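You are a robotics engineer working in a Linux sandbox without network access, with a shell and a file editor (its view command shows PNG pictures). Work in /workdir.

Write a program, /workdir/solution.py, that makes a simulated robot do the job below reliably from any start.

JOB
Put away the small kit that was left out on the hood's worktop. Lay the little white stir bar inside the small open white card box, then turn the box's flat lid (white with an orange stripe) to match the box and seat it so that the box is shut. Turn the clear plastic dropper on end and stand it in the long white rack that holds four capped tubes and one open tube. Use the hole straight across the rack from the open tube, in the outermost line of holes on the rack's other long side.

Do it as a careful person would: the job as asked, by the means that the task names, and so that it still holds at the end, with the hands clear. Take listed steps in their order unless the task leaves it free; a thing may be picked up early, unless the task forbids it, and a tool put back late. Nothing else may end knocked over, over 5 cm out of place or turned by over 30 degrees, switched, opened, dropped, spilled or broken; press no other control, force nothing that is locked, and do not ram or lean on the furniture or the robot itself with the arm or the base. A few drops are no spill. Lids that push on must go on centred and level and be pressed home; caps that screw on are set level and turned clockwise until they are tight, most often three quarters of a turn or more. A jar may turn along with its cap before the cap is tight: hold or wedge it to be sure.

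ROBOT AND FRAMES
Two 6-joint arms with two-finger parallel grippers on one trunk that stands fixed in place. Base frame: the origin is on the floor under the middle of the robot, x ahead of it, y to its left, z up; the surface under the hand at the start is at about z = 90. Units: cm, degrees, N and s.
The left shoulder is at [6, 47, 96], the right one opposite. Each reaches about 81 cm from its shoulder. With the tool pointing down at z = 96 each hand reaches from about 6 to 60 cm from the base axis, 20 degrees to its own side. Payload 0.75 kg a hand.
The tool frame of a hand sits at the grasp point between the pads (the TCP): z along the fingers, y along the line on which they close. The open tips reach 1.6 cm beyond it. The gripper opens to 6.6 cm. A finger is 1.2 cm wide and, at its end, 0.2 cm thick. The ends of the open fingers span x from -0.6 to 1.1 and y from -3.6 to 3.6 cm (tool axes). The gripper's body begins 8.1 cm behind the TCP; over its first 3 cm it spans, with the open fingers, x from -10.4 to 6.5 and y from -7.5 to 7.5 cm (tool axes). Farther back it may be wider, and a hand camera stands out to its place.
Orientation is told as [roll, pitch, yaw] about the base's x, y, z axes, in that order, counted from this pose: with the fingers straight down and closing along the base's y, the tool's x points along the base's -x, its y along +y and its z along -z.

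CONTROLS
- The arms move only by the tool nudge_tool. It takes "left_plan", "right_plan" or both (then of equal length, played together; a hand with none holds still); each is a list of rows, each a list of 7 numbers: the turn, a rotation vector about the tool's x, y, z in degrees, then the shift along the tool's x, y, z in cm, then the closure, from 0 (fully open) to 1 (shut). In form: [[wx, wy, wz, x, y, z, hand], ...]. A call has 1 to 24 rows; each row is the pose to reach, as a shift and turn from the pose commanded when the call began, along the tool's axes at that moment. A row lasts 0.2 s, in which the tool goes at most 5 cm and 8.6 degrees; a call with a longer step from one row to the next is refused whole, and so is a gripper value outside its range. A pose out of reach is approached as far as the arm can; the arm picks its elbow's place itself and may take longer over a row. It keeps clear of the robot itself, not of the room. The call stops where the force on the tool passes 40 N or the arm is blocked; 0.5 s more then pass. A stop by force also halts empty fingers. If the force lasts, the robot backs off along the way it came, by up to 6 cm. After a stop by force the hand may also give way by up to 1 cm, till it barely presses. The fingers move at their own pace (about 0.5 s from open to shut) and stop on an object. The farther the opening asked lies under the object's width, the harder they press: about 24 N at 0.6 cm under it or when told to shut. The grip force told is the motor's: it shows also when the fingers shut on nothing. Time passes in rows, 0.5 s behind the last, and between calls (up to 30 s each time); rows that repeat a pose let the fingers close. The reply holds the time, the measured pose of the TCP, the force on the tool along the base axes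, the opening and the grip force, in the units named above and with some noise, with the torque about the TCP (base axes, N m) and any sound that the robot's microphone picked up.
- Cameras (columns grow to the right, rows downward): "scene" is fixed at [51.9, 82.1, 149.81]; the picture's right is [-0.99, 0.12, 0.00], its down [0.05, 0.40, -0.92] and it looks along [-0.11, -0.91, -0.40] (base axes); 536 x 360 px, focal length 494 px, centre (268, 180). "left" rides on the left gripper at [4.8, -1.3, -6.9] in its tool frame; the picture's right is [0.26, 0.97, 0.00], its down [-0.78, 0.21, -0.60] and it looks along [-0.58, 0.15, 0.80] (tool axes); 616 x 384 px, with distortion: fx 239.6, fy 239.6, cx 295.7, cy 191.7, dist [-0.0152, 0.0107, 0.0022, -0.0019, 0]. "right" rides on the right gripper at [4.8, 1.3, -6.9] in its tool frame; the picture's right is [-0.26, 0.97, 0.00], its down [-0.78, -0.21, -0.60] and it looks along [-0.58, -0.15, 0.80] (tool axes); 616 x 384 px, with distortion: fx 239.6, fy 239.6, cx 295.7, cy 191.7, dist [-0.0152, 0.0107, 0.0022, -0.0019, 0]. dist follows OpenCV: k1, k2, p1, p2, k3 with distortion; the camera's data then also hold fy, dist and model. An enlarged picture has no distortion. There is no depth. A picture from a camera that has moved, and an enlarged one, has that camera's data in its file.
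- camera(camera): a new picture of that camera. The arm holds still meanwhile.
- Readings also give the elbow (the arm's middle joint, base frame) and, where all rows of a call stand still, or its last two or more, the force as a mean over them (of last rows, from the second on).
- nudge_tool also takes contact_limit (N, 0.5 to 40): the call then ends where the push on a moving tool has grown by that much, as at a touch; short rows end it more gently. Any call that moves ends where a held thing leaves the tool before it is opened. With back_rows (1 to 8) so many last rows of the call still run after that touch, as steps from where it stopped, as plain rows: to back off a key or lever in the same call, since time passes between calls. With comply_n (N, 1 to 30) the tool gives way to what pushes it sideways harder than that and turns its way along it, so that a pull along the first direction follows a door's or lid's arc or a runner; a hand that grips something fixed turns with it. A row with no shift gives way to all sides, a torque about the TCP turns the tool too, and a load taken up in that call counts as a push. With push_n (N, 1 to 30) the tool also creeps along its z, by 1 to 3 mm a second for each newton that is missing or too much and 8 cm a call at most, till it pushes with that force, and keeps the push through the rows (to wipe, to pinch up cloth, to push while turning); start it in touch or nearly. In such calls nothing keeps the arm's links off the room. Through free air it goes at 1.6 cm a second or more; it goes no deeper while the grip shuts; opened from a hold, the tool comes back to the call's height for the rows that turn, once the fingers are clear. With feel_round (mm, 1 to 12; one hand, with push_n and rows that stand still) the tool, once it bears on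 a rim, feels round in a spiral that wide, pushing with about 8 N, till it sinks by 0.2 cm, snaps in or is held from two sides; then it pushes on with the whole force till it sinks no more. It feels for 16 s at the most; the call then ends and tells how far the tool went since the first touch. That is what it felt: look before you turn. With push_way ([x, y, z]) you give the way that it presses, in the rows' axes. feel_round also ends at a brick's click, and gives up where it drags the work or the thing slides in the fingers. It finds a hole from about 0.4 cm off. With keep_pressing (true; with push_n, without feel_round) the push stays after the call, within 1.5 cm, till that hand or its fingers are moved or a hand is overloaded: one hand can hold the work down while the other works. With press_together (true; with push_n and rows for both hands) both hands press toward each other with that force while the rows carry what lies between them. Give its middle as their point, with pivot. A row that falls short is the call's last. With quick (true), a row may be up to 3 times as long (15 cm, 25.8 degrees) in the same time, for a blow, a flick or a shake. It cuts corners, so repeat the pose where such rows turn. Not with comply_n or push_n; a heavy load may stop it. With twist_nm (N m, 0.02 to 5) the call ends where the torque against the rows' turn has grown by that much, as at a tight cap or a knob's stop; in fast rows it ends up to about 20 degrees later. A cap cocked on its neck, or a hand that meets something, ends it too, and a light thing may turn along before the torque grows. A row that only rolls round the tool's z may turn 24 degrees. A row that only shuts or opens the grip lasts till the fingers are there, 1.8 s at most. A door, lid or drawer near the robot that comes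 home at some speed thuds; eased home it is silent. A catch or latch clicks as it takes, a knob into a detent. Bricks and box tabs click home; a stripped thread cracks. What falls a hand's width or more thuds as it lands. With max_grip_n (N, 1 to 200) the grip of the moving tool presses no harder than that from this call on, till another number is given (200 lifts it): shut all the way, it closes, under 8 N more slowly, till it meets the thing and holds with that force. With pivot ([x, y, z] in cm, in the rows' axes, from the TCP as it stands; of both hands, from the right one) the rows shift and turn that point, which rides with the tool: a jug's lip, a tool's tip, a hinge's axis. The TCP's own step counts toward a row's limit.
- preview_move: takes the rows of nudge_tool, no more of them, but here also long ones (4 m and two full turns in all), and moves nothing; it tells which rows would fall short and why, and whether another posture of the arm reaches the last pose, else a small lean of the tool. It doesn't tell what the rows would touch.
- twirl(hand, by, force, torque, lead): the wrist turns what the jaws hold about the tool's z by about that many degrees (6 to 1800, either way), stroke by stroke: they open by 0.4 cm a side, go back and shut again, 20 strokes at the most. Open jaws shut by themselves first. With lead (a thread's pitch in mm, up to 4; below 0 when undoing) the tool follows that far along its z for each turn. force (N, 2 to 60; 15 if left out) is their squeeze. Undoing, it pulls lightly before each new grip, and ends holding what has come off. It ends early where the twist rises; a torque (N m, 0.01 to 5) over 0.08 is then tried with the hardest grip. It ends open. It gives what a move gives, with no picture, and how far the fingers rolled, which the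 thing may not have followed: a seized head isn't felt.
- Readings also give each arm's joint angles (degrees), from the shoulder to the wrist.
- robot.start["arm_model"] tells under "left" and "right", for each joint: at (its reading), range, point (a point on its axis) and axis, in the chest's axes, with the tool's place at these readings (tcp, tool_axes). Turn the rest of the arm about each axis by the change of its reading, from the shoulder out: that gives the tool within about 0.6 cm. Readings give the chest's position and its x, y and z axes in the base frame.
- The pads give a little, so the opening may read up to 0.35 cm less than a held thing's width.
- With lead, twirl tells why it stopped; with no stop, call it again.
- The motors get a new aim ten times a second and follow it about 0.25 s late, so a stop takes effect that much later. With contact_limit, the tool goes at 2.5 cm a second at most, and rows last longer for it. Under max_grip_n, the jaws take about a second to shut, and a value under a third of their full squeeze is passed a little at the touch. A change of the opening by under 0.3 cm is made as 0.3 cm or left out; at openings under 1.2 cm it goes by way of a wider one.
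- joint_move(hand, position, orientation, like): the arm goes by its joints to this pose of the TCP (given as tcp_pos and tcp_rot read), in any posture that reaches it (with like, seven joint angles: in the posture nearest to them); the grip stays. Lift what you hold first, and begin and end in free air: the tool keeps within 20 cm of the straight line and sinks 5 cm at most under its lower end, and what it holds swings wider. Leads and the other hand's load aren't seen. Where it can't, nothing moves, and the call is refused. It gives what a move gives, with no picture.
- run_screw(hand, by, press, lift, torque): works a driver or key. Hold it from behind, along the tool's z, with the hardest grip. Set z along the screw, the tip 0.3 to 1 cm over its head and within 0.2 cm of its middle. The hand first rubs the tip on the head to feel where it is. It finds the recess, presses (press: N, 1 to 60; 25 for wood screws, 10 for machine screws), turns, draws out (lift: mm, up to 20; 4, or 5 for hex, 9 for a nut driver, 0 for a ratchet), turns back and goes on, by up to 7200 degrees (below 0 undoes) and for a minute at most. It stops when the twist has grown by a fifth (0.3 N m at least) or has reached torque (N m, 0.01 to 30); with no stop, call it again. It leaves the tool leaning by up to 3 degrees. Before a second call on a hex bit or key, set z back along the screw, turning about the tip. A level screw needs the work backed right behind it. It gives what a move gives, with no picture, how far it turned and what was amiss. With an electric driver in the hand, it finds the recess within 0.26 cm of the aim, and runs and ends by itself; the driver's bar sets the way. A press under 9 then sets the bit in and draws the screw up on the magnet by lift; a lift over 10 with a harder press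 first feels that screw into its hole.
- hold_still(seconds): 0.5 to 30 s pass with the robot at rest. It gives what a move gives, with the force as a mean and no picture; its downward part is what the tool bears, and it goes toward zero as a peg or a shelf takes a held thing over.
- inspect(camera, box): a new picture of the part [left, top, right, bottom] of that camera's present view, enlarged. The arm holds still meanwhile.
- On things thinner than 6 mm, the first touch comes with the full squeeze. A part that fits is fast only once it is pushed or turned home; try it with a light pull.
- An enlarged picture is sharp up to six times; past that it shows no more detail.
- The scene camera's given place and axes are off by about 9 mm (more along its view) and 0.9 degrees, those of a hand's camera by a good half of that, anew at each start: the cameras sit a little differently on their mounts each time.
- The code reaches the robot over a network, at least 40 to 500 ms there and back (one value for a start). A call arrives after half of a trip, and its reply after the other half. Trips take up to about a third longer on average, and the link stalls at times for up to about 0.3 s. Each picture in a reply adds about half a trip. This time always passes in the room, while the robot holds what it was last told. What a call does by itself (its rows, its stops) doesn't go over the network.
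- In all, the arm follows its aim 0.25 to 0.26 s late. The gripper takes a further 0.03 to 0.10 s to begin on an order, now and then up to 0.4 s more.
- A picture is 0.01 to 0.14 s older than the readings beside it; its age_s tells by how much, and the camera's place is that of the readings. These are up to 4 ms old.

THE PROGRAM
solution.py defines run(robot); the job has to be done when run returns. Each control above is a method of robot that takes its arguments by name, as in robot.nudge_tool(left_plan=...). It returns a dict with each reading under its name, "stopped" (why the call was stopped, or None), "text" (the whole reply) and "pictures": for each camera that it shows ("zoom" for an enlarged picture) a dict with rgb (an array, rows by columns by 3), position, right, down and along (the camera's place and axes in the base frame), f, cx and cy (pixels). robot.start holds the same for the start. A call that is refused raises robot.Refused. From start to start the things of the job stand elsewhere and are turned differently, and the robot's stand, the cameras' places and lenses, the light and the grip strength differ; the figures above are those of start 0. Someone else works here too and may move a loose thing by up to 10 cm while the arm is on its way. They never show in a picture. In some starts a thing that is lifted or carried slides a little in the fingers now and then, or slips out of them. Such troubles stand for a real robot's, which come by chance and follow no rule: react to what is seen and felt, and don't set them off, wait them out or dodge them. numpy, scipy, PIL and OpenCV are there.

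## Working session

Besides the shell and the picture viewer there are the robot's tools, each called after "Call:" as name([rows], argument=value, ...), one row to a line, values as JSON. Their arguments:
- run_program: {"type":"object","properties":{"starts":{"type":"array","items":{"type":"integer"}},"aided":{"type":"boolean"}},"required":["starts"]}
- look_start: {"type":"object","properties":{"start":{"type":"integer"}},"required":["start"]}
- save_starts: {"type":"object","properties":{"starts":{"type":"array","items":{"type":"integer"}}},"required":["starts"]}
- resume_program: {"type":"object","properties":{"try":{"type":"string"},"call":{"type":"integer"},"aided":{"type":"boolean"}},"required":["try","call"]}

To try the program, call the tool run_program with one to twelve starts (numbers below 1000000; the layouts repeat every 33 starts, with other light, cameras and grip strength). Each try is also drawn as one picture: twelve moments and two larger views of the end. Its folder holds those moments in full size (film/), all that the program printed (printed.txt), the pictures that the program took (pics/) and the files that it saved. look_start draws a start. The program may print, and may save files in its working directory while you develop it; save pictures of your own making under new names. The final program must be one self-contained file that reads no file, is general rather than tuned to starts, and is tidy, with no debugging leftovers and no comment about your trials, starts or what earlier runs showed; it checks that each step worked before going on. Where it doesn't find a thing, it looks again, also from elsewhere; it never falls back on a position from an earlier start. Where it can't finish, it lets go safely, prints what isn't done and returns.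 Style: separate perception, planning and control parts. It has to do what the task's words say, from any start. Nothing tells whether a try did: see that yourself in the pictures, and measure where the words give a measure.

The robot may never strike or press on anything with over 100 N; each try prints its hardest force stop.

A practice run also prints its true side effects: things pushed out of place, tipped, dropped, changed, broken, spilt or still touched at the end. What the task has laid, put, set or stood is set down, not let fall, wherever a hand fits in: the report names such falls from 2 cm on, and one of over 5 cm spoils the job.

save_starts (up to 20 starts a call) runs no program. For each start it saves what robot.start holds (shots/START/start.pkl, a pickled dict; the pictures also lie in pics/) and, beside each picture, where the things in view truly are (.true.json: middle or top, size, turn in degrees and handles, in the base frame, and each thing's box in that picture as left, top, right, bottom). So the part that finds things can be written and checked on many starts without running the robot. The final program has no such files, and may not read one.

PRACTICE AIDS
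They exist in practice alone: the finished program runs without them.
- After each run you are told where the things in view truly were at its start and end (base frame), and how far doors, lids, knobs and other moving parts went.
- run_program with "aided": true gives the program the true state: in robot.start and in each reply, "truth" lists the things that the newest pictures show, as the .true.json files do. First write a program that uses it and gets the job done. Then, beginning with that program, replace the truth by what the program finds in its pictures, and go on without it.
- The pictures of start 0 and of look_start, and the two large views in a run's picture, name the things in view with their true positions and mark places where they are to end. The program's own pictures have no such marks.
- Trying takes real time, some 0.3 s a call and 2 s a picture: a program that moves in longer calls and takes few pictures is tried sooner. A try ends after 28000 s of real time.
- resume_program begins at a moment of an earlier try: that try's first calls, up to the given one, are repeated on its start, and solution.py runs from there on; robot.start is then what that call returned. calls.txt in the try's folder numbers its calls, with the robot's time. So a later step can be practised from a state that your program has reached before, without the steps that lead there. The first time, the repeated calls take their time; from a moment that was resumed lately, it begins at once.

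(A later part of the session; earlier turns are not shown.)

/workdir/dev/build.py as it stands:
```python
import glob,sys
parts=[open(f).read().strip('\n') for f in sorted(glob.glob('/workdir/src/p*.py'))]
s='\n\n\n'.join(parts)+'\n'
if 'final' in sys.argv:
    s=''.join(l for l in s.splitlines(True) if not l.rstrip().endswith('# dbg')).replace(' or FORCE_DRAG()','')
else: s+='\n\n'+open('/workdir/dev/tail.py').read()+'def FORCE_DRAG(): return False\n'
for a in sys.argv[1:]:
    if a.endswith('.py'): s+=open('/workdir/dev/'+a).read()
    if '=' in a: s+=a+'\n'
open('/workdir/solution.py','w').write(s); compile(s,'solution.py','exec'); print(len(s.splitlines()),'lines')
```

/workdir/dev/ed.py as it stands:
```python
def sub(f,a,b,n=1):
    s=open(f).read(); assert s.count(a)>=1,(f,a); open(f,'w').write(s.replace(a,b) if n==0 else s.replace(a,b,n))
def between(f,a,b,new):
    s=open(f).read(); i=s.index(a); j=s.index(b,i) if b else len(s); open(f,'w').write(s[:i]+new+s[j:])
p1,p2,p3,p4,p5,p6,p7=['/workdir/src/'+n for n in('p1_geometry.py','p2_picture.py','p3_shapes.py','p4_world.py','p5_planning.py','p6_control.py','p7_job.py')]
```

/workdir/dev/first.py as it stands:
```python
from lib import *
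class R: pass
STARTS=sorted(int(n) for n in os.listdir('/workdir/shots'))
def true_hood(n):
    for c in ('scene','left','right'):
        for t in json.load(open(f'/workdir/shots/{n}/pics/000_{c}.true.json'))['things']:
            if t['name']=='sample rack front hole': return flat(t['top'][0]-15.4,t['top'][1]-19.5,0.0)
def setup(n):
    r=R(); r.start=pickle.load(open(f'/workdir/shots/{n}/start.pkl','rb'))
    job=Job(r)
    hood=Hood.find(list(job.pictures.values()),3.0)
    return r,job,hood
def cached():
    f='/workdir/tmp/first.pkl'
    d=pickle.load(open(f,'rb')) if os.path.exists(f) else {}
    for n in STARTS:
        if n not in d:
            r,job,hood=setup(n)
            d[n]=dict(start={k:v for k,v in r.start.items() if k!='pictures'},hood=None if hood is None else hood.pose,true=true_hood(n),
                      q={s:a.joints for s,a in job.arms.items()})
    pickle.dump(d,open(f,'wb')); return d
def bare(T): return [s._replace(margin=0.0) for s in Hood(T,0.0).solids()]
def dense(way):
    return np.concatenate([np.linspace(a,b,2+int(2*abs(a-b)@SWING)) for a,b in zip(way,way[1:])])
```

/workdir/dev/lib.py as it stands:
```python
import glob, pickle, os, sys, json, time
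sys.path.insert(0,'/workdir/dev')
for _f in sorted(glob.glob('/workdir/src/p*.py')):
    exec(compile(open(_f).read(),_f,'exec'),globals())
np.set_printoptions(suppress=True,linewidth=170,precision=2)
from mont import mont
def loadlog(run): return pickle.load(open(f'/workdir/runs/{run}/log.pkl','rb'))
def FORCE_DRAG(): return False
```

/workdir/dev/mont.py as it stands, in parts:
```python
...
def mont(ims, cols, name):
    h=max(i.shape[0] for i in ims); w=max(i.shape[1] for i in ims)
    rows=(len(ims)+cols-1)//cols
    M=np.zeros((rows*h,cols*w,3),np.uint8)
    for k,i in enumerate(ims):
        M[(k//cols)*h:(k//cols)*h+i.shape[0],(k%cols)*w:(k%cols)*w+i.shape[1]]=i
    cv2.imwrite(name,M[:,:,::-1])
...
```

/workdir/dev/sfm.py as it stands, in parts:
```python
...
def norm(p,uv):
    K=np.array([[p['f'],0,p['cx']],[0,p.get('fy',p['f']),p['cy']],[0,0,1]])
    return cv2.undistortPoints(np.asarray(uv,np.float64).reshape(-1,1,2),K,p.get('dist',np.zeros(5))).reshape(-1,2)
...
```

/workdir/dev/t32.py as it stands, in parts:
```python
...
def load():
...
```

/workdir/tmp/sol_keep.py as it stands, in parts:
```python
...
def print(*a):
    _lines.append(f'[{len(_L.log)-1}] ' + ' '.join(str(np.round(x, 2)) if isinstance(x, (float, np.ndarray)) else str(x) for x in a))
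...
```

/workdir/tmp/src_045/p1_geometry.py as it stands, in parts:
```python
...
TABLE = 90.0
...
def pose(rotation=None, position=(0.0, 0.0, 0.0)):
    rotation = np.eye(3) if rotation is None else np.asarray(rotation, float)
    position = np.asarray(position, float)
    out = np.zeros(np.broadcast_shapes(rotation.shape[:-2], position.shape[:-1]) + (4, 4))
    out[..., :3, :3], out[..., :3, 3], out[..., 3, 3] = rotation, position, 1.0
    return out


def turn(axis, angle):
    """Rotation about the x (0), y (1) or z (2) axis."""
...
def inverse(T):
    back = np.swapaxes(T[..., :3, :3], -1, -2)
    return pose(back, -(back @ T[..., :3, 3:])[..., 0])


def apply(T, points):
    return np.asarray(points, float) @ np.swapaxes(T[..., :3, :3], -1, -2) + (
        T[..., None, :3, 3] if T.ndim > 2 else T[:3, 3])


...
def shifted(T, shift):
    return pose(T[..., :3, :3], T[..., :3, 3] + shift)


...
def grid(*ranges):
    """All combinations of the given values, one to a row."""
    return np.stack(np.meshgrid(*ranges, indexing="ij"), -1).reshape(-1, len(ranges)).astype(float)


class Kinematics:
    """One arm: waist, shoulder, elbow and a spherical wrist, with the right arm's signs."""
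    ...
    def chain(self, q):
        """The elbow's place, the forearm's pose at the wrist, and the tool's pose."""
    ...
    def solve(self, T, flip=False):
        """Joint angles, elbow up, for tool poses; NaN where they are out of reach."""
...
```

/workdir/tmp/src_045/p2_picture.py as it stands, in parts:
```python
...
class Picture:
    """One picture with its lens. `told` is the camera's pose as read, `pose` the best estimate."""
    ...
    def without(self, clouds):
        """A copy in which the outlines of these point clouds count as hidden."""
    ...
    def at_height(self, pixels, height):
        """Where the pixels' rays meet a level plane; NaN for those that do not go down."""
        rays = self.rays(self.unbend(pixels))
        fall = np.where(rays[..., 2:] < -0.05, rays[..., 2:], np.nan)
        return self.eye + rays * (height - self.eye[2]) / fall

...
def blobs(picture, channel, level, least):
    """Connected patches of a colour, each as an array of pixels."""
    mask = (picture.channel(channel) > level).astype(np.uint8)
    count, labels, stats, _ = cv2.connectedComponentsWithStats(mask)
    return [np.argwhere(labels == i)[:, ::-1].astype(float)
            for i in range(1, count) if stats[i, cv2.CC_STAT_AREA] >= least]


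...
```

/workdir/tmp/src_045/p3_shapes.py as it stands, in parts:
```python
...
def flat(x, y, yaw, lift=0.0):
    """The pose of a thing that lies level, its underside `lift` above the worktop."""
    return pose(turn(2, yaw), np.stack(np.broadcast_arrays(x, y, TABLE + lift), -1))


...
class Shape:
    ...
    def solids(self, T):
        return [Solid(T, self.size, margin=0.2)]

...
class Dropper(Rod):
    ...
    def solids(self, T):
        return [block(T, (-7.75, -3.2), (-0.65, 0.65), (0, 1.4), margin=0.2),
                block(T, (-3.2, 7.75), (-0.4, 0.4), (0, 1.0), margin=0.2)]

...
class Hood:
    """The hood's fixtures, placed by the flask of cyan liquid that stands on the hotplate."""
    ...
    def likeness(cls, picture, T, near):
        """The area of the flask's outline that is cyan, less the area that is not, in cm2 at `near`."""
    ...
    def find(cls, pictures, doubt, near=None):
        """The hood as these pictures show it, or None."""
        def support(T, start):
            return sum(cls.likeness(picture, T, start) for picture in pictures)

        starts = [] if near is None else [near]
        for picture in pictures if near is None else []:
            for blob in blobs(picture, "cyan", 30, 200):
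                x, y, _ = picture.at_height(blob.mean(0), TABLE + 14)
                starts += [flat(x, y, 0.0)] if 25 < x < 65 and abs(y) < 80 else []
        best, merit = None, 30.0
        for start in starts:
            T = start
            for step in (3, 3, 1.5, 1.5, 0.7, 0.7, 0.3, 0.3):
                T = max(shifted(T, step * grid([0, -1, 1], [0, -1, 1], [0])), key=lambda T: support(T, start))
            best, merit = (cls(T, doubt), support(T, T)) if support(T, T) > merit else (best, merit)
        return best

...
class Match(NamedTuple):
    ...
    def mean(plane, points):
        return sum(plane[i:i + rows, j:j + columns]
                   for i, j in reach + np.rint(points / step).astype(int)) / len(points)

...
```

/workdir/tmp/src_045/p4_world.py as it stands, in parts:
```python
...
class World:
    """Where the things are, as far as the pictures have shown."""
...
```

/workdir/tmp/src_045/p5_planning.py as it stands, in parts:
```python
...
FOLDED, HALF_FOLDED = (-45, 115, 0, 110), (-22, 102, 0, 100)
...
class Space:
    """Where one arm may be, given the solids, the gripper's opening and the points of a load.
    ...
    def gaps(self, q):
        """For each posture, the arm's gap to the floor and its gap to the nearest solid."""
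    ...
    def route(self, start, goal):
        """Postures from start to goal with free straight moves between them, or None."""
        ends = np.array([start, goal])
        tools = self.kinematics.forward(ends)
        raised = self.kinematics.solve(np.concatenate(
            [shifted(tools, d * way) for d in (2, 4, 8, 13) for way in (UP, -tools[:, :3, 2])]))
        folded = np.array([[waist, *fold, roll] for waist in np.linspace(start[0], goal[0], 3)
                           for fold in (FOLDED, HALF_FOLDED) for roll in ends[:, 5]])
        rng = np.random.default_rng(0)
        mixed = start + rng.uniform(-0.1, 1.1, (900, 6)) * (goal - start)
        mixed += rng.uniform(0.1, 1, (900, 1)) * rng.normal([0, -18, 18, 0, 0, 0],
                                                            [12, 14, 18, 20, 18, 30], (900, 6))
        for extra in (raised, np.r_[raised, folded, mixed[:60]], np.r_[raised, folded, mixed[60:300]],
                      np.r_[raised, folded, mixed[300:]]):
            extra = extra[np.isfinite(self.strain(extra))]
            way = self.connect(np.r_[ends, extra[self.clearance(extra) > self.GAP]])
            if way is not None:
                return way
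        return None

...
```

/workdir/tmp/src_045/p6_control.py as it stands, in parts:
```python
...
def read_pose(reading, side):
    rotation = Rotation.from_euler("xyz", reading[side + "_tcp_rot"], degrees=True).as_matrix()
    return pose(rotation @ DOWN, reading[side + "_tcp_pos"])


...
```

```bash
cd /workdir; cat > /tmp/t.py <<'EOF'
from first import *
d=cached()
rng=np.random.default_rng(1)
out=[]
for n in sorted(d):
    e=d[n]
    if e['true'] is None: continue
    for side in ('left','right'):
        k=Kinematics(e['start'],side); q=e['q'][side]
        tr=Space(k,bare(e['true']),2.0,6.6); g0=tr.gaps(q[None])[0,1]
        if g0>3: continue
        goal=np.array([q[0],*FOLDED,np.clip(q[5],-90,90)])
        for i in range(6):
            err=np.r_[rng.normal(0,[1.5,2.0]),0]
            sp=Space(k,World(None,Hood(shifted(e['true'],err),3.0)).solids(),2.0,6.6)
            way=sp.route(q,goal)
            t=np.nan if way is None else tr.gaps(dense(way))[:,1].min()
            out.append((n,side=='left',*err[:2],g0,t))
            if not t>min(g0,0)-0.4: print(n,side,err[:2],round(g0,1),t,flush=True)
out=np.array(out); print(len(out),'noway',np.isnan(out[:,-1]).sum(),'hit',(out[:,-1]<np.minimum(out[:,-2],0)-0.4).sum())
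EOF
time dev/x /tmp/t.py
```

```text
14 right [ 1.58 -4.5 ] 1.0 -1.1916557139736434
84 left [-0.86 -2.35] 1.1 nan
1008 left [-0.6  -4.04] 1.0 nan
192 noway 2 hit 1
real	3m41.793s
user	3m39.614s
sys	0m0.277s
```

```bash
cd /workdir; cat > /tmp/e.py <<'EOF'
import sys; sys.path.insert(0,'/workdir/dev')
from ed import *
sub(p5,'''        folded = np.array([[waist''','''        aside = self.kinematics.solve(np.concatenate(
            [shifted(tools, d * way) for d in (8, 13) for way in turn(2, np.arange(0, 360, 20))[:, :, 0]]))
        folded = np.array([[waist''')
sub(p5,'''        for extra in (raised, np.r_[raised, folded, mixed[:60]], np.r_[raised, folded, mixed[60:300]],
                      np.r_[raised, folded, mixed[300:]]):
''','''        for extra in (raised, np.r_[raised, folded, mixed[:60]], np.r_[raised, folded, aside, mixed[60:300]],
                      np.r_[raised, folded, aside, mixed[300:]]):
''')
EOF
python /tmp/e.py
cat > /tmp/t.py <<'EOF'
from first import *
d=cached()
out=[]
for n,side in [(84,'left'),(1008,'left'),(18,'left'),(1032,'left'),(1002,'left'),(14,'right'),(84,'right')]:
    e=d[n]
    k=Kinematics(e['start'],side); q=e['q'][side]
    tr=Space(k,bare(e['true']),2.0,6.6); g0=tr.gaps(q[None])[0,1]
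    goal=np.array([q[0],*FOLDED,np.clip(q[5],-90,90)])
    print(n,side,round(g0,1))
    for ex in (-3,-1.5,0,2):
        row=[]
        for ey in (-5,-4,-3,-2,2,4):
            sp=Space(k,World(None,Hood(shifted(e['true'],[ex,ey,0]),3.0)).solids(),2.0,6.6)
            way=sp.route(q,goal)
            row.append(np.nan if way is None else tr.gaps(dense(way))[:,1].min())
        print('  ',ex,np.array(row),flush=True)
EOF
time dev/x /tmp/t.py
```

```text
84 left 1.1
   -3 [-4.38 -4.38  1.11  1.11 -0.    1.11]
   -1.5 [-3.33  1.11  1.11  1.11 -0.   -0.  ]
   0 [-4.38  1.11  1.11  1.11  0.42 -0.  ]
   2 [-2.83  1.11  1.11  1.11  1.11 -0.  ]
1008 left 1.0
   -3 [-4.42 -4.42  1.03  1.03  0.05  1.03]
   -1.5 [-3.31  1.03  1.03  1.03  0.05  0.05]
   0 [-4.42  1.03  1.03  1.03  0.47  0.05]
   2 [-2.89  1.03  1.03  1.03  1.03  0.05]
18 left 0.7
   -3 [0.67 0.67 0.66 0.66 0.67 0.67]
   -1.5 [0.67 0.67 0.67 0.66 0.67 0.67]
   0 [0.67 0.67 0.67 0.67 0.66 0.67]
   2 [0.67 0.67 0.67 0.67 0.66 0.66]
1032 left -0.1
   -3 [-4.47 -4.39 -0.07 -0.07 -0.07 -0.2 ]
   -1.5 [-0.07   nan -0.07 -0.07 -0.07 -0.07]
   0 [-0.07 -1.17 -1.17 -0.07 -0.07 -0.07]
   2 [-1.4  -1.38 -1.17 -1.17 -0.07 -0.29]
1002 left 1.1
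   -3 [-4.39 -4.39  1.11  1.11 -0.03  1.11]
   -1.5 [-3.3   1.11  1.11  1.11 -0.03 -0.03]
   0 [-4.39  1.11  1.11  1.11  0.39 -0.03]
   2 [-2.87  1.11  1.11  1.11  1.11 -0.03]
14 right 1.0
   -3 [0.95 0.95 0.95 0.95 0.95 0.95]
   -1.5 [0.95 0.95 0.95 0.95 0.95 0.95]
   0 [-0.75  0.95  0.95  0.95  0.95  0.95]
   2 [-2.66  0.08  0.69 -0.45  0.95  0.95]
84 right 0.3
   -3 [0.26 0.26 0.26 0.12 0.26 0.26]
   -1.5 [ 0.26  0.26  0.26  0.26  0.12 -0.04]
   0 [0.26 0.26 0.26 0.26 0.12 0.12]
   2 [ 0.26  0.26  0.26  0.26  0.26 -0.04]
real	1m47.895s
user	1m47.388s
sys	0m0.163s
```

```bash
cd /workdir; cat > /tmp/t.py <<'EOF'
from first import *
d=cached()
def clouds(k,q):
    sp=Space(k,[],2.0,6.6)
    elbow, fore, tool = k.chain(q)
    pts=np.r_[apply(tool,sp.balls[:,:3]),np.linspace(fore[:3,3],elbow,9),np.linspace(elbow,k.shoulder,9)]
    rad=np.r_[sp.balls[:,3],[3.3]*9,[3.8]*9]
    return pts[:,None]+(rad[:,None,None]+1.0)*0.8*grid([-1,1],[-1,1],[-1,1])
E=[]
for n in sorted(d,key=lambda n:(n%33,n)):
    e=d[n]
    if e['true'] is None: continue
    st=pickle.load(open(f'/workdir/shots/{n}/start.pkl','rb'))
    true=e['true']; line=f'{n:5d}'; row=[]
    for mask in (0,1):
        pics=[Picture(st['pictures'][c]) for c in ('scene','left','right')]
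        if mask: pics[0]=pics[0].without([c for s in ('left','right') for c in clouds(Kinematics(st,s),e['q'][s])])
        starts=[]
        for p in pics:
            for blob in blobs(p,"cyan",30,200):
                x,y,_=p.at_height(blob.mean(0),TABLE+14)
                starts+=[flat(x,y,0.0)] if 25<x<65 and abs(y)<80 else []
        res=[]
        for start in starts:
            T=start
            for step in (3, 3, 1.5, 1.5, 0.7, 0.7, 0.3, 0.3):
                T = max(shifted(T, step * grid([0, -1, 1], [0, -1, 1], [0])), key=lambda T: sum(Hood.likeness(p,T,start) for p in pics))
            res.append((np.linalg.norm((T-true)[:2,3]),[round(float(Hood.likeness(p,T,T))) for p in pics],(T-true)[:2,3]))
        good=max([r for r in res if r[0]<6],key=lambda r:sum(r[1]))
        line+=f' | {str(good[1]):16s} {good[2]}'; row.append(good[2])
    E.append(row)
    if abs(row[0]-row[1]).max()>0.3 or abs(row[0]).max()>2.2: print(line)
E=np.array(E); print(E.mean(0),E.std(0),abs(E).max(0))
EOF
time dev/x /tmp/t.py
```

```text
    1 | [72, 0, 67]      [-2.87 -0.71] | [72, 0, 67]      [-2.87 -0.71]
 1026 | [130, 0, 73]     [-2.24 -0.09] | [130, 0, 73]     [-2.24 -0.09]
    7 | [19, 0, 117]     [ 0.56 -0.73] | [0, 0, 116]      [-0.66 -0.05]
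    9 | [66, 0, 122]     [ 1.58 -2.55] | [19, 0, 122]     [ 1.48 -2.69]
 1002 | [109, 0, 170]    [0.72 3.  ] | [109, 0, 170]    [0.72 3.  ]
 1035 | [65, 0, 124]     [1.53 2.7 ] | [65, 0, 124]     [1.53 2.7 ]
   14 | [128, 0, 0]      [-2.36 -0.82] | [128, 0, 0]      [-2.36 -0.82]
   84 | [75, 0, 0]       [-0.33 -3.38] | [75, 0, 0]       [-0.33 -3.38]
   21 | [15, 0, 114]     [ 2.26 -2.11] | [15, 0, 114]     [ 2.26 -2.11]
   31 | [113, 0, 70]     [ 0.5  -1.51] | [100, 0, 76]     [ 0.19 -0.77]
[[ 0.18 -0.22]
 [ 0.15 -0.2 ]] [[1.02 1.09]
 [1.02 1.08]] [[2.87 3.38]
 [2.87 3.38]]
real	0m39.975s
user	0m39.305s
sys	0m0.645s
```

```bash
cd /workdir; cat > /tmp/e.py <<'EOF'
import sys; sys.path.insert(0,'/workdir/dev')
from ed import *
sub(p3,'''        """The hood as these pictures show it, or None."""
        def support(T, start):
            return sum(cls.likeness(picture, T, start) for picture in pictures)
''','''        """The hood as these pictures show it, or None.

        An arm may hide the flask in one of them, and the work beside it has to lie within reach.
        """
        def support(T, start, least=-np.inf):
            return sum(max(cls.likeness(picture, T, start), least) for picture in pictures)
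''')
sub(p3,'''            best, merit = (cls(T, doubt), support(T, T)) if support(T, T) > merit else (best, merit)
''','''            score = support(T, T, least=-15.0) - 8 * max(T[0, 3] - 57, 0)
            best, merit = (cls(T, doubt), score) if score > merit else (best, merit)
''')
EOF
python /tmp/e.py; rm tmp/first.pkl
cat > /tmp/t.py <<'EOF'
from first import *
d=cached()
E=np.array([(e['hood']-e['true'])[:2,3] for e in d.values() if e['true'] is not None]); print(len(E),E.std(0),abs(E).max(0))
print(d[30]['hood'][:3,3])
EOF
time dev/x /tmp/t.py; grep -n "40 N\|nudge_tool" runs/045_start88/calls.txt | head -0; cat runs/045_start88/printed.txt; head -c 600 runs/045_start88/calls.txt
```

```text
72 [1.03 1.09] [2.87 3.38]
[ 49.06 -30.75  90.  ]
Trying again: a move was cut short (stopped in row 4 (right hand): the force on the tool passed its limit at 40 N (the readings are from after the stop); the commanded pose is now the measured one).
1 1.2 s joint_move
2 2.3 s joint_move
3 8.3 s nudge_tool
4 10.2 s nudge_tool
5 15.1 s nudge_tool
6 15.4 s camera
7 20.5 s nudge_tool
8 21.0 s camera
9 26.9 s nudge_tool
10 32.7 s nudge_tool
11 34.3 s nudge_tool
12 34.6 s camera
13 40.4 s nudge_tool
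14 40.7 s camera
15 45.5 s nudge_tool
16 45.8 s camera
17 51.8 s nudge_tool
18 52.1 s camera
19 80.2 s nudge_tool
20 80.5 s camera
21 81.4 s inspect
22 86.0 s nudge_tool
23 86.4 s camera
24 87.2 s inspect
25 93.5 s nudge_tool
26 99.1 s nudge_tool
27 100.1 s nudge_tool
28 100.5 s camera
29 101.3 s inspect
30 104.8 s nudge_tool
31 105.1 s camera
32 10
real	0m38.518s
user	0m38.011s
sys	0m0.306s
```

View /workdir/runs/045_start88/film.png

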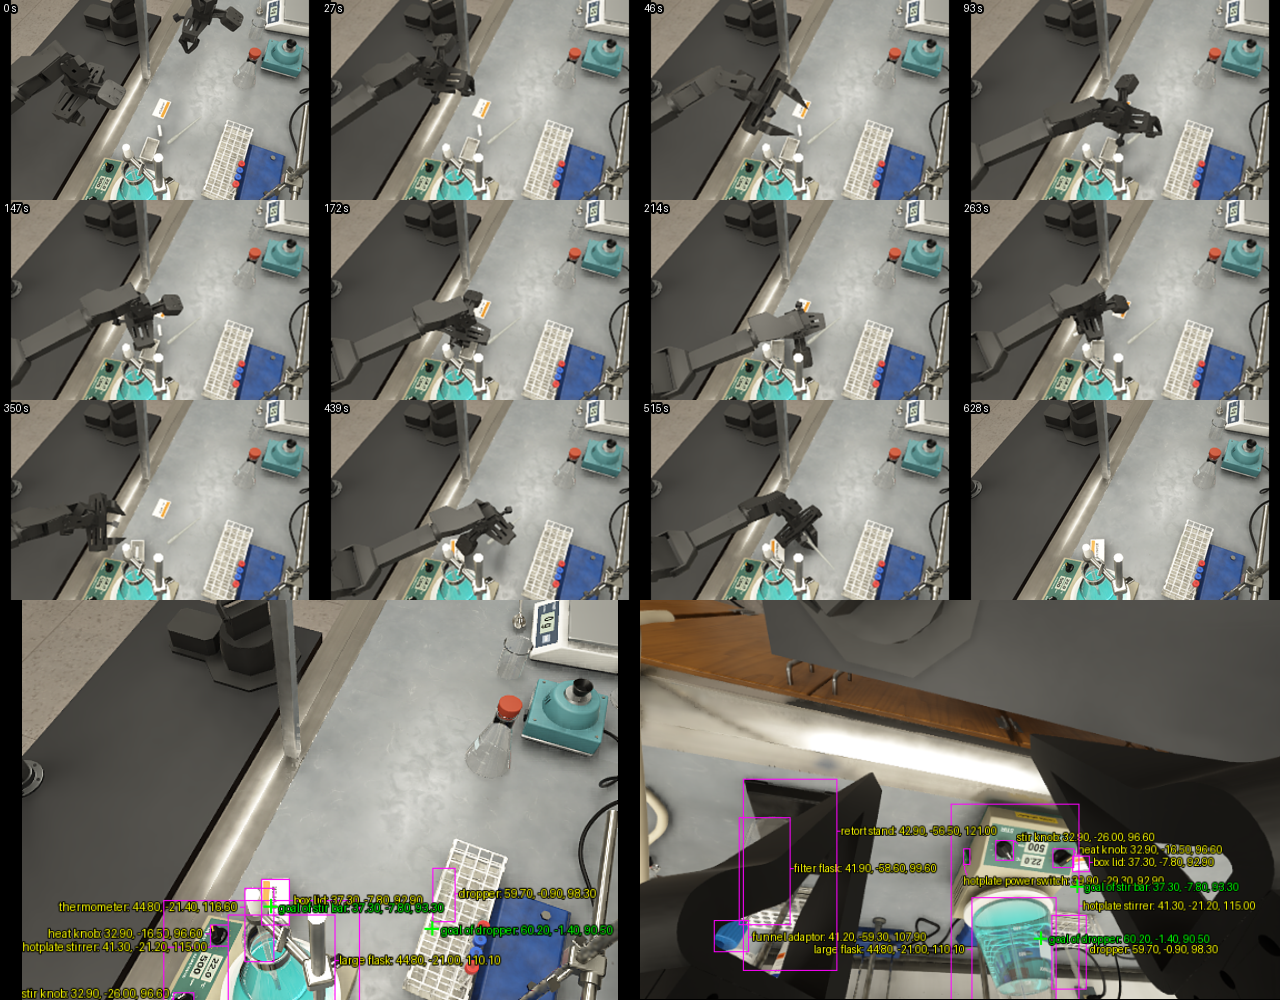

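```bash
cd /workdir; grep -n -B14 -A6 "joint_move" runs/045_start88/calls.txt | tail -24; ls runs/045_start88/pics | tr '\n' ' '; ls runs/045_start88/film
```

```text
7-7 20.5 s nudge_tool
8-8 21.0 s camera
--
186-186 458.3 s nudge_tool
187-187 459.5 s nudge_tool
188-188 460.7 s nudge_tool
189-189 463.6 s nudge_tool
190-190 465.8 s nudge_tool
191-191 466.1 s camera
192-192 472.5 s nudge_tool
193-193 475.9 s nudge_tool
194-194 476.3 s camera
195-195 477.2 s inspect
196-196 482.2 s nudge_tool
197-197 482.6 s camera
198-198 484.8 s nudge_tool
199-199 487.9 s nudge_tool
200:200 488.9 s joint_move
201-201 495.6 s nudge_tool
202-202 499.9 s nudge_tool
203-203 501.4 s nudge_tool
204-204 502.6 s nudge_tool
205-205 503.9 s nudge_tool
206-206 505.1 s nudge_tool
000_left.json 000_left.png 000_right.json 000_right.png 000_scene.json 000_scene.png 008_right.json 008_right.png 011_right.json 011_right.png 017_right.json 017_right.png 020_right.json 020_right.png 023_right.json 023_right.png 026_right.json 026_right.png 029_right.json 029_right.png 030_zoom.json 030_zoom.png 033_right.json 033_right.png 034_zoom.json 034_zoom.png 040_right.json 040_right.png 041_zoom.json 041_zoom.png 044_right.json 044_right.png 045_zoom.json 045_zoom.png 047_right.json 047_right.png 048_zoom.json 048_zoom.png 053_right.json 053_right.png 054_zoom.json 054_zoom.png 058_right.json 058_right.png 059_zoom.json 059_zoom.png 088_right.json 088_right.png 089_zoom.json 089_zoom.png 095_right.json 095_right.png 096_zoom.json 096_zoom.png 097_right.json 097_right.png 098_zoom.json 098_zoom.png 101_right.json 101_right.png 102_zoom.json 102_zoom.png 106_right.json 106_right.png 107_zoom.json 107_zoom.png 125_right.json 125_right.png 126_zoom.json 126_zoom.png 128_right.json 128_right.png 129_zoom.json 129_zoom.png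 143_right.json 143_right.png 144_zoom.json 144_zoom.png 145_right.json 145_right.png 146_zoom.json 146_zoom.png 149_right.json 149_right.png 150_zoom.json 150_zoom.png 151_right.json 151_right.png 152_zoom.json 152_zoom.png 156_right.json 156_right.png 158_zoom.json 158_zoom.png 163_right.json 163_right.png 164_zoom.json 164_zoom.png 178_right.json 178_right.png 182_right.json 182_right.png 183_right.json 183_right.png 184_zoom.json 184_zoom.png 186_right.json 186_right.png 187_right.json 187_right.png 188_zoom.json 188_zoom.png 206_right.json 206_right.png 209_right.json 209_right.png 225_right.json 225_right.png 228_right.json 228_right.png 229_zoom.json 229_zoom.png 231_right.json 231_right.png 254_right.json 254_right.png 257_right.json 257_right.png 268_right.json 268_right.png 271_right.json 271_right.png 272_zoom.json 272_zoom.png 274_right.json 274_right.png 309_right.json 309_right.png 311_right.json 311_right.png 00_0s.png
01_27s.png
02_46s.png
03_93s.png
04_147s.png
05_172s.png
06_214s.png
07_263s.png
08_350s.png
09_439s.png
10_515s.png
11_628s.png
```

```bash
cd /workdir; cat > /tmp/t.py <<'EOF'
from first import *
from PIL import Image
R='/workdir/runs/045_start88/pics/'
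j=json.load(open(R+'231_right.json')); print(j)
st=pickle.load(open('/workdir/shots/22/start.pkl','rb'))
k=Kinematics(st,'right')
def told(j):
    axes=np.stack([j['right'],j['down'],j['along']],1); return pose(Rotation.from_matrix(axes).as_matrix(),j['position'])
p0=Picture(st['pictures']['right']); mount=inverse(read_pose(st,'right'))@p0.told
for f in ('206','209','225','228','231','254'):
    j=json.load(open(R+f+'_right.json')); T=told(j)@inverse(mount)
    print(f,j.get('t',j.get('time_s')),T[:3,3],k.solve(T),k.crank)
mont([np.array(Image.open(R+f+'_right.png').convert('RGB')) for f in ('225','228','231','254')],2,'/tmp/m.png')
EOF
dev/x /tmp/t.py; sed -n 176,225p runs/045_start88/calls.txt | tr '\n' ';'
```

```text
{'position': [52.8, -6.19, 106.08], 'right': [-0.3655, 0.9154, 0.1686], 'down': [0.094, -0.1439, 0.9851], 'along': [0.9261, 0.376, -0.0334], 'f': 239.6, 'cx': 295.7, 'cy': 191.7, 'fy': 239.6, 'dist': [-0.0152, 0.0107, 0.0022, -0.0019, 0], 'model': 'radial', 'age_s': 0.047}
206 None [47.65  2.34 96.42] [ 46.39  47.03  39.19  12.04  68.48 160.61] 11.235008164252106
209 None [47.7   2.42 95.08] [ 46.41  46.83  42.19  12.34  65.46 159.89] 11.235008164252106
225 None [47.61  2.32 93.47] [ 46.51  47.08  44.57  12.11  63.51 159.87] 11.235008164252106
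228 None [ 54.73   0.51 106.04] [ 48.76  37.75  48.02 -21.8   45.85  25.25] 11.235008164252106
231 None [ 60.67  -3.02 105.69] [ 41.5   43.52  38.26 -12.93  47.42  13.9 ] 11.235008164252106
254 None [47.27 -4.23 94.93] [ 54.28  45.09  45.47 -25.76  79.79 -90.89] 11.235008164252106
176 444.4 s camera;177 446.7 s nudge_tool;178 447.9 s nudge_tool;179 449.2 s nudge_tool;180 450.4 s nudge_tool;181 451.7 s nudge_tool;182 452.9 s nudge_tool;183 454.3 s nudge_tool;184 455.6 s nudge_tool;185 456.8 s nudge_tool;186 458.3 s nudge_tool;187 459.5 s nudge_tool;188 460.7 s nudge_tool;189 463.6 s nudge_tool;190 465.8 s nudge_tool;191 466.1 s camera;192 472.5 s nudge_tool;193 475.9 s nudge_tool;194 476.3 s camera;195 477.2 s inspect;196 482.2 s nudge_tool;197 482.6 s camera;198 484.8 s nudge_tool;199 487.9 s nudge_tool;200 488.9 s joint_move;201 495.6 s nudge_tool;202 499.9 s nudge_tool;203 501.4 s nudge_tool;204 502.6 s nudge_tool;205 503.9 s nudge_tool;206 505.1 s nudge_tool;207 506.3 s nudge_tool;208 507.6 s nudge_tool;209 509.0 s nudge_tool;210 510.2 s nudge_tool;211 511.7 s nudge_tool;212 513.0 s nudge_tool;213 514.8 s nudge_tool;214 516.8 s nudge_tool;215 519.1 s nudge_tool;216 521.8 s nudge_tool;217 523.3 s nudge_tool;218 523.6 s camera;219 526.7 s nudge_tool;220 528.0 s nudge_tool;221 528.3 s camera;222 530.2 s nudge_tool;223 531.4 s nudge_tool;224 532.9 s nudge_tool;225 534.1 s nudge_tool;
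```

View /tmp/m.png

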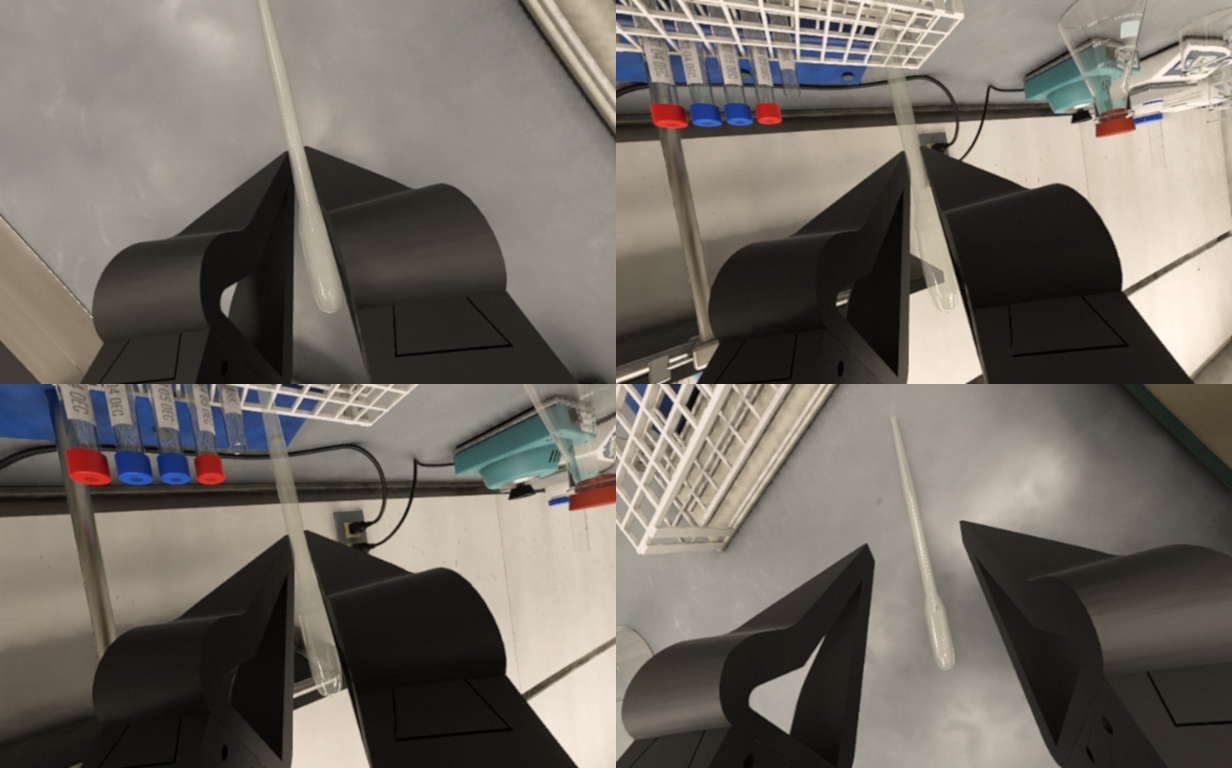

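```bash
cd /workdir; python dev/build.py; cat dev/tail.py | head -80; cat dev/rep.py
```

```text
2537 lines
import pickle, time, traceback
np.set_printoptions(suppress=True, linewidth=170, precision=2)
_run = run
class _Log:
    def __init__(s, robot): s.r = robot; s.log = [('start', {}, robot.start)]; s.Refused = robot.Refused; s.start = robot.start; s.notes = []; s.truth = {}
    def __getattr__(s, n):
        def f(**k):
            r = getattr(s.r, n)(**k); s.log.append((n, k, r))
            for t in r.get('truth', []) or []: s.truth[t['name']] = t
            return r
        return f
_L = None
_lines = []
def print(*a):
    _lines.append(f'[{len(_L.log)-1}] ' + ' '.join(str(np.round(x, 2)) if isinstance(x, (float, np.ndarray)) else str(x) for x in a))
def _wrap(cls, name, after=None):
    f = getattr(cls, name)
    def g(self, *a, **k):
        if after is None: print('>', name, *[getattr(x, 'name', type(x).__name__) for x in a])
        r = f(self, *a, **k)
        if after: after(self, a, r)
        return r
    setattr(cls, name, g)
def _note(job, a, r):
    w = job.world
    _L.notes.append(dict(call=len(_L.log)-1, errors=job.arm.estimate.errors.copy(), stays={s.name: t.pose.copy() for s, t in w.stays.items()}, hood=w.hood.pose,
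                         load=job.load and (job.load.shape.name, job.load.pose), tool=job.arm.tool, side=job.arm.side))
def _obs(job, a, r): _note(job, a, r); print('  observe', a[0].name, r, 'missing', [s.name for s in job.world.missing])
for _n in ('pick', 'set_down', 'let_go', 'press_home', 'study', 'fold'): _wrap(Job, _n)
_wrap(Job, 'observe', _obs); _wrap(Job, 'watch_load', _note)
_wrap(World, 'put', lambda w, a, r: print('  world.put', a[0].name, a[1][:3, 3], heading(a[1][:, 0])))
_wrap(World, 'lose', lambda w, a, r: print('  world.lose', a[0].name))
def run(robot):
    global _L
    import builtins
    _L = _Log(robot); t0 = time.process_time()
    try: _run(_L)
    except Exception: print(traceback.format_exc()); builtins.print(traceback.format_exc()[-400:])
    finally:
        pickle.dump(_L.log, open('log.pkl', 'wb')); pickle.dump(_L.notes, open('notes.pkl', 'wb')); open('trace.txt', 'w').write('\n'.join(_lines) + '\n')
        builtins.print('\n'.join(l[:150] for l in _lines if l.split('] ', 1)[1][:1].isupper())[-500:], f'cpu {time.process_time()-t0:.0f}s calls {len(_L.log)}')
# compact report of runs: python rep.py 015 [-v]
import sys,glob,pickle,re,numpy as np
for d in sorted(glob.glob(f'/workdir/runs/{sys.argv[1]}_start*'),key=lambda d:int(d.split('start')[1])):
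    if len(sys.argv)>2 and d.split('start')[1] not in sys.argv[2:]: continue
    try: L=pickle.load(open(d+'/log.pkl','rb'))
    except Exception as e: print(d,'no log'); continue
    T={}
    for n,k,r in L:
        for t in r.get('truth',[]) or []: T[t['name']]=t
    tr=open(d+'/trace.txt').read().split('\n')
    out=d.split('/')[-1]
    if T:
        c=lambda n:np.array(T[n].get('centre',T[n].get('top')))
        b=T['indicator paper box']; out+=f" bar {(c('stir bar')-c('indicator paper box')).round(1)} lid {(c('box lid')-c('indicator paper box')).round(1)} {(T['box lid']['yaw']-b['yaw']+90)%180-90:.0f}"
        out+=f" drp {(c('dropper')-c('sample rack front hole')).round(1)} tilt {T['dropper']['tilt']}"
    print(out,'rim',[l.split()[-1] for l in tr if '] rim' in l],'picks',len([l for l in tr if '> pick' in l]),'lose',[l.split('lose ')[1] for l in tr if 'world.lose' in l])
    for l in tr:
        if re.match(r'\[\d+\] [A-Z]',l) or 'Trouble' in l or 'Error' in l: print('    ',l[:170])
```

Call:
run_program(starts=[88,84,30], aided=true)

```text
start 88: the program ran to its end; ended at 555 s after 237 calls; force stops 0; side effects: none; picture: runs/049_start88/film.png
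truly, at the start (base frame, cm): stir bar middle [40.6, 1.8, 90.5], turned -60.0 degrees; indicator paper box middle [40.4, -5.8, 91.3], turned 93.0 degrees; dropper middle [47.9, 5.2, 90.7], turned 63.0 degrees; sample rack front hole top [60.2, -1.5, 90.5], turned -92.0 degrees; heat knob middle [32.9, -16.5, 96.6], turned to 0.0 degrees (shut 0.0, open 270.0); rubber stopper middle [61.0, 32.0, 103.7], turned -60.0 degrees; large flask middle [44.8, -21.0, 110.1], turned -104.0 degrees; stir knob middle [32.9, -26.0, 96.6], turned to 90.0 degrees (shut 0.0, open 270.0); thermometer middle [44.8, -21.4, 116.6], turned -135.0 degrees; box lid middle [38.0, 10.0, 90.1], turned -90.0 degrees; hotplate stirrer middle [41.3, -21.2, 115.0], turned -90.0 degrees; small flask middle [61.0, 32.0, 96.8], turned -60.0 degrees; mixer switch middle [65.1, 42.6, 92.9], turned to -11.0 degrees (shut -11.0, open 11.0); tube cap middle [65.9, -3.6, 99.9], turned -120.0 degrees; sample rack middle [63.1, -0.7, 92.6], turned -92.0 degrees; blank tube middle [65.9, -1.7, 94.5], turned -90.0 degrees
truly, at the end (base frame, cm): stir bar middle [37.0, -7.8, 90.9], turned 113.0 degrees; indicator paper box middle [37.3, -7.7, 91.3], turned 113.0 degrees; dropper middle [59.6, -0.7, 98.3], turned -112.0 degrees; sample rack front hole top [60.0, -1.4, 90.5], turned -92.0 degrees; stir knob middle [32.9, -26.0, 96.6], turned to 90.0 degrees (shut 0.0, open 270.0); heat knob middle [32.9, -16.5, 96.6], turned to 0.0 degrees (shut 0.0, open 270.0); funnel adaptor middle [41.2, -59.3, 107.9], turned -131.0 degrees; hotplate power switch middle [39.9, -29.3, 92.9], turned to 11.0 degrees (shut -11.0, open 11.0); large flask middle [44.8, -21.0, 110.1], turned -104.0 degrees; thermometer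 middle [44.8, -21.4, 116.6], turned -135.0 degrees; filter flask middle [41.9, -58.6, 99.6], turned -131.0 degrees; hotplate stirrer middle [41.3, -21.2, 115.0], turned -90.0 degrees; retort stand middle [42.9, -56.5, 121.0], turned -90.0 degrees; box lid middle [37.3, -7.7, 92.9], turned 113.0 degrees
truly, parts that move: heat knob turns from 0 (shut) to 270 (open) degrees: 0 at the start, 0 to 0 on the way, 0 at the end; stir knob turns from 0 (shut) to 270 (open) degrees: 90 at the start, 90 to 90 on the way, 90 at the end; mixer switch turns from -11 (shut) to 11 (open) degrees: -11 at the start, -11 to -11 on the way, -11 at the end; hotplate power switch turns from -11 (shut) to 11 (open) degrees: 11 at the start, 11 to 11 on the way, 11 at the end
 cpu 141s calls 238

start 84: the program ran to its end; ended at 449 s after 221 calls; force stops 0; side effects: none; picture: runs/049_start84/film.png
truly, at the start (base frame, cm): stir bar middle [47.8, -10.7, 90.5], turned 63.0 degrees; indicator paper box middle [37.4, -2.7, 91.4], turned 68.0 degrees; dropper middle [54.8, 4.6, 90.7], turned 100.0 degrees; sample rack front hole top [65.2, -6.5, 90.5], turned -92.0 degrees; funnel clamp middle [43.7, -67.1, 111.0], turned -131.0 degrees; funnel adaptor middle [46.2, -64.3, 107.9], turned -131.0 degrees; filter funnel middle [46.5, -63.7, 118.7], turned -104.0 degrees; stand clamp jaw middle [47.7, -62.4, 110.9], turned to 0.3 degrees (shut 0.0, open 55.0); filter flask middle [46.9, -63.6, 99.6], turned -131.0 degrees; spare hose middle [38.1, -81.2, 89.1]; retort stand middle [47.9, -61.5, 121.0], turned -90.0 degrees; box lid middle [43.0, 5.0, 90.1], turned -90.0 degrees; pliers middle [42.4, -89.0, 90.7], turned 178.0 degrees; pliers handle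 middle [41.3, -91.7, 90.6], turned to 0.0 degrees (shut 0.0, open 24.0); spout cap middle [56.5, -96.4, 103.2], turned -172.0 degrees; white wipe middle [44.2, -98.6, 90.1], its own corners [[38.6, -95.9, 90.1], [38.9, -95.9, 90.2], [49.8, -96.2, 90.2], [49.5, -96.2, 90.1]], 55% lying open
truly, at the end (base frame, cm): indicator paper box middle [37.3, -2.6, 91.4], turned 68.0 degrees; dropper middle [64.7, -5.6, 98.2], turned -121.0 degrees; sample rack front hole top [65.2, -6.4, 90.5], turned -92.0 degrees; stir knob middle [37.9, -31.0, 96.6], turned to 90.0 degrees (shut 0.0, open 270.0); heat knob middle [37.9, -21.5, 96.6], turned to 0.0 degrees (shut 0.0, open 270.0); hotplate power switch middle [44.9, -34.2, 92.9], turned to 11.0 degrees (shut -11.0, open 11.0); large flask middle [49.8, -26.0, 110.1], turned -104.0 degrees; funnel clamp middle [43.7, -67.1, 111.0], turned -131.0 degrees; thermometer middle [49.8, -26.4, 116.6], turned -135.0 degrees; funnel adaptor middle [46.2, -64.3, 107.9], turned -131.0 degrees; stand clamp jaw middle [47.7, -62.4, 110.9], turned to 0.3 degrees (shut 0.0, open 55.0); filter funnel middle [46.5, -63.7, 118.7], turned -104.0 degrees; hotplate stirrer middle [46.3, -26.2, 115.0], turned -90.0 degrees; filter flask middle [46.9, -63.6, 99.6], turned -131.0 degrees; retort stand middle [47.9, -61.5, 121.0], turned -90.0 degrees
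truly, parts that move: stand clamp jaw turns from 0 (shut) to 55 (open) degrees: 0.3 at the start, 0.3 to 0.3 on the way, 0.3 at the end; pliers handle turns from 0 (shut) to 24 (open) degrees: 0 at the start, 0 to 0 on the way, 0 at the end; stir knob turns from 0 (shut) to 270 (open) degrees: 90 at the start, 90 to 90 on the way, 90 at the end; heat knob turns from 0 (shut) to 270 (open) degrees: 0 at the start, 0 to 0 on the way, 0 at the end; stand clamp thumb screw turns from 0 (shut) to 720 (open) degrees: 0 at the start, 0 to 0 on the way, 0 at the end; hotplate power switch turns from -11 (shut) to 11 (open) degrees: 11 at the start, 11 to 11 on the way, 11 at the end
[118] Trying again: a move was cut short (stopped in row 1 (right hand): the held thing left the tool; the commanded pose is now the measured one). cpu 56s calls 222

start 30: the program ran to its end; ended at 457 s after 224 calls; force stops 0; side effects: none; picture: runs/049_start30/film.png
truly, at the start (base frame, cm): stir bar middle [40.3, -16.9, 90.5], turned -25.0 degrees; indicator paper box middle [39.2, -9.5, 91.3], turned -7.0 degrees; dropper middle [49.9, -12.5, 90.7], turned 99.0 degrees; sample rack front hole top [65.2, -11.5, 90.5], turned -92.0 degrees; large flask middle [49.8, -31.0, 110.1], turned -104.0 degrees; thermometer middle [49.8, -31.4, 116.6], turned -135.0 degrees; stir knob middle [37.9, -36.0, 96.6], turned to 90.0 degrees (shut 0.0, open 270.0); heat knob middle [37.9, -26.5, 96.6], turned to 0.0 degrees (shut 0.0, open 270.0); hotplate stirrer middle [46.3, -31.2, 115.0], turned -90.0 degrees; small beaker middle [65.0, 46.0, 93.6], turned -125.0 degrees; teaspoon middle [63.5, 65.5, 90.7], turned -84.0 degrees; battery balance tare key middle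 [70.1, 54.0, 93.6], slid to -0.0 (shut 0.0, open 0.2); tube cap middle [70.7, -19.3, 99.9], turned -115.0 degrees; rubber stopper middle [66.0, 22.0, 103.7], turned -60.0 degrees; tube cap middle [70.8, -17.4, 99.9], turned -70.0 degrees; mixer switch middle [70.1, 32.6, 92.9], turned to -11.0 degrees (shut -11.0, open 11.0)
truly, at the end (base frame, cm): indicator paper box middle [39.1, -9.4, 91.3], turned -7.0 degrees; dropper middle [64.6, -10.9, 98.3], turned -116.0 degrees; sample rack front hole top [65.1, -11.4, 90.5], turned -92.0 degrees; stir knob middle [37.9, -36.0, 96.6], turned to 90.0 degrees (shut 0.0, open 270.0); heat knob middle [37.9, -26.5, 96.6], turned to 0.0 degrees (shut 0.0, open 270.0); hotplate power switch middle [44.9, -39.3, 92.9], turned to 11.0 degrees (shut -11.0, open 11.0); large flask middle [49.8, -31.0, 110.1], turned -104.0 degrees; thermometer middle [49.8, -31.4, 116.6], turned -135.0 degrees; hotplate stirrer middle [46.3, -31.2, 115.0], turned -90.0 degrees; box lid middle [39.1, -9.4, 92.9], turned -7.0 degrees; filter flask middle [46.9, -68.6, 99.6], turned -131.0 degrees
truly, parts that move: stir knob turns from 0 (shut) to 270 (open) degrees: 90 at the start, 90 to 90 on the way, 90 at the end; heat knob turns from 0 (shut) to 270 (open) degrees: 0 at the start, 0 to 0 on the way, 0 at the end; battery balance tare key slides from 0 (shut) to 2 (open) mm: -0 at the start, -0 to -0 on the way, -0 at the end; mixer switch turns from -11 (shut) to 11 (open) degrees: -11 at the start, -11 to -11 on the way, -11 at the end; stand clamp jaw turns from 0 (shut) to 55 (open) degrees: 0.3 at the start, 0.3 to 0.3 on the way, 0.3 at the end; hotplate power switch turns from -11 (shut) to 11 (open) degrees: 11 at the start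, 11 to 11 on the way, 11 at the end
 cpu 54s calls 225
```

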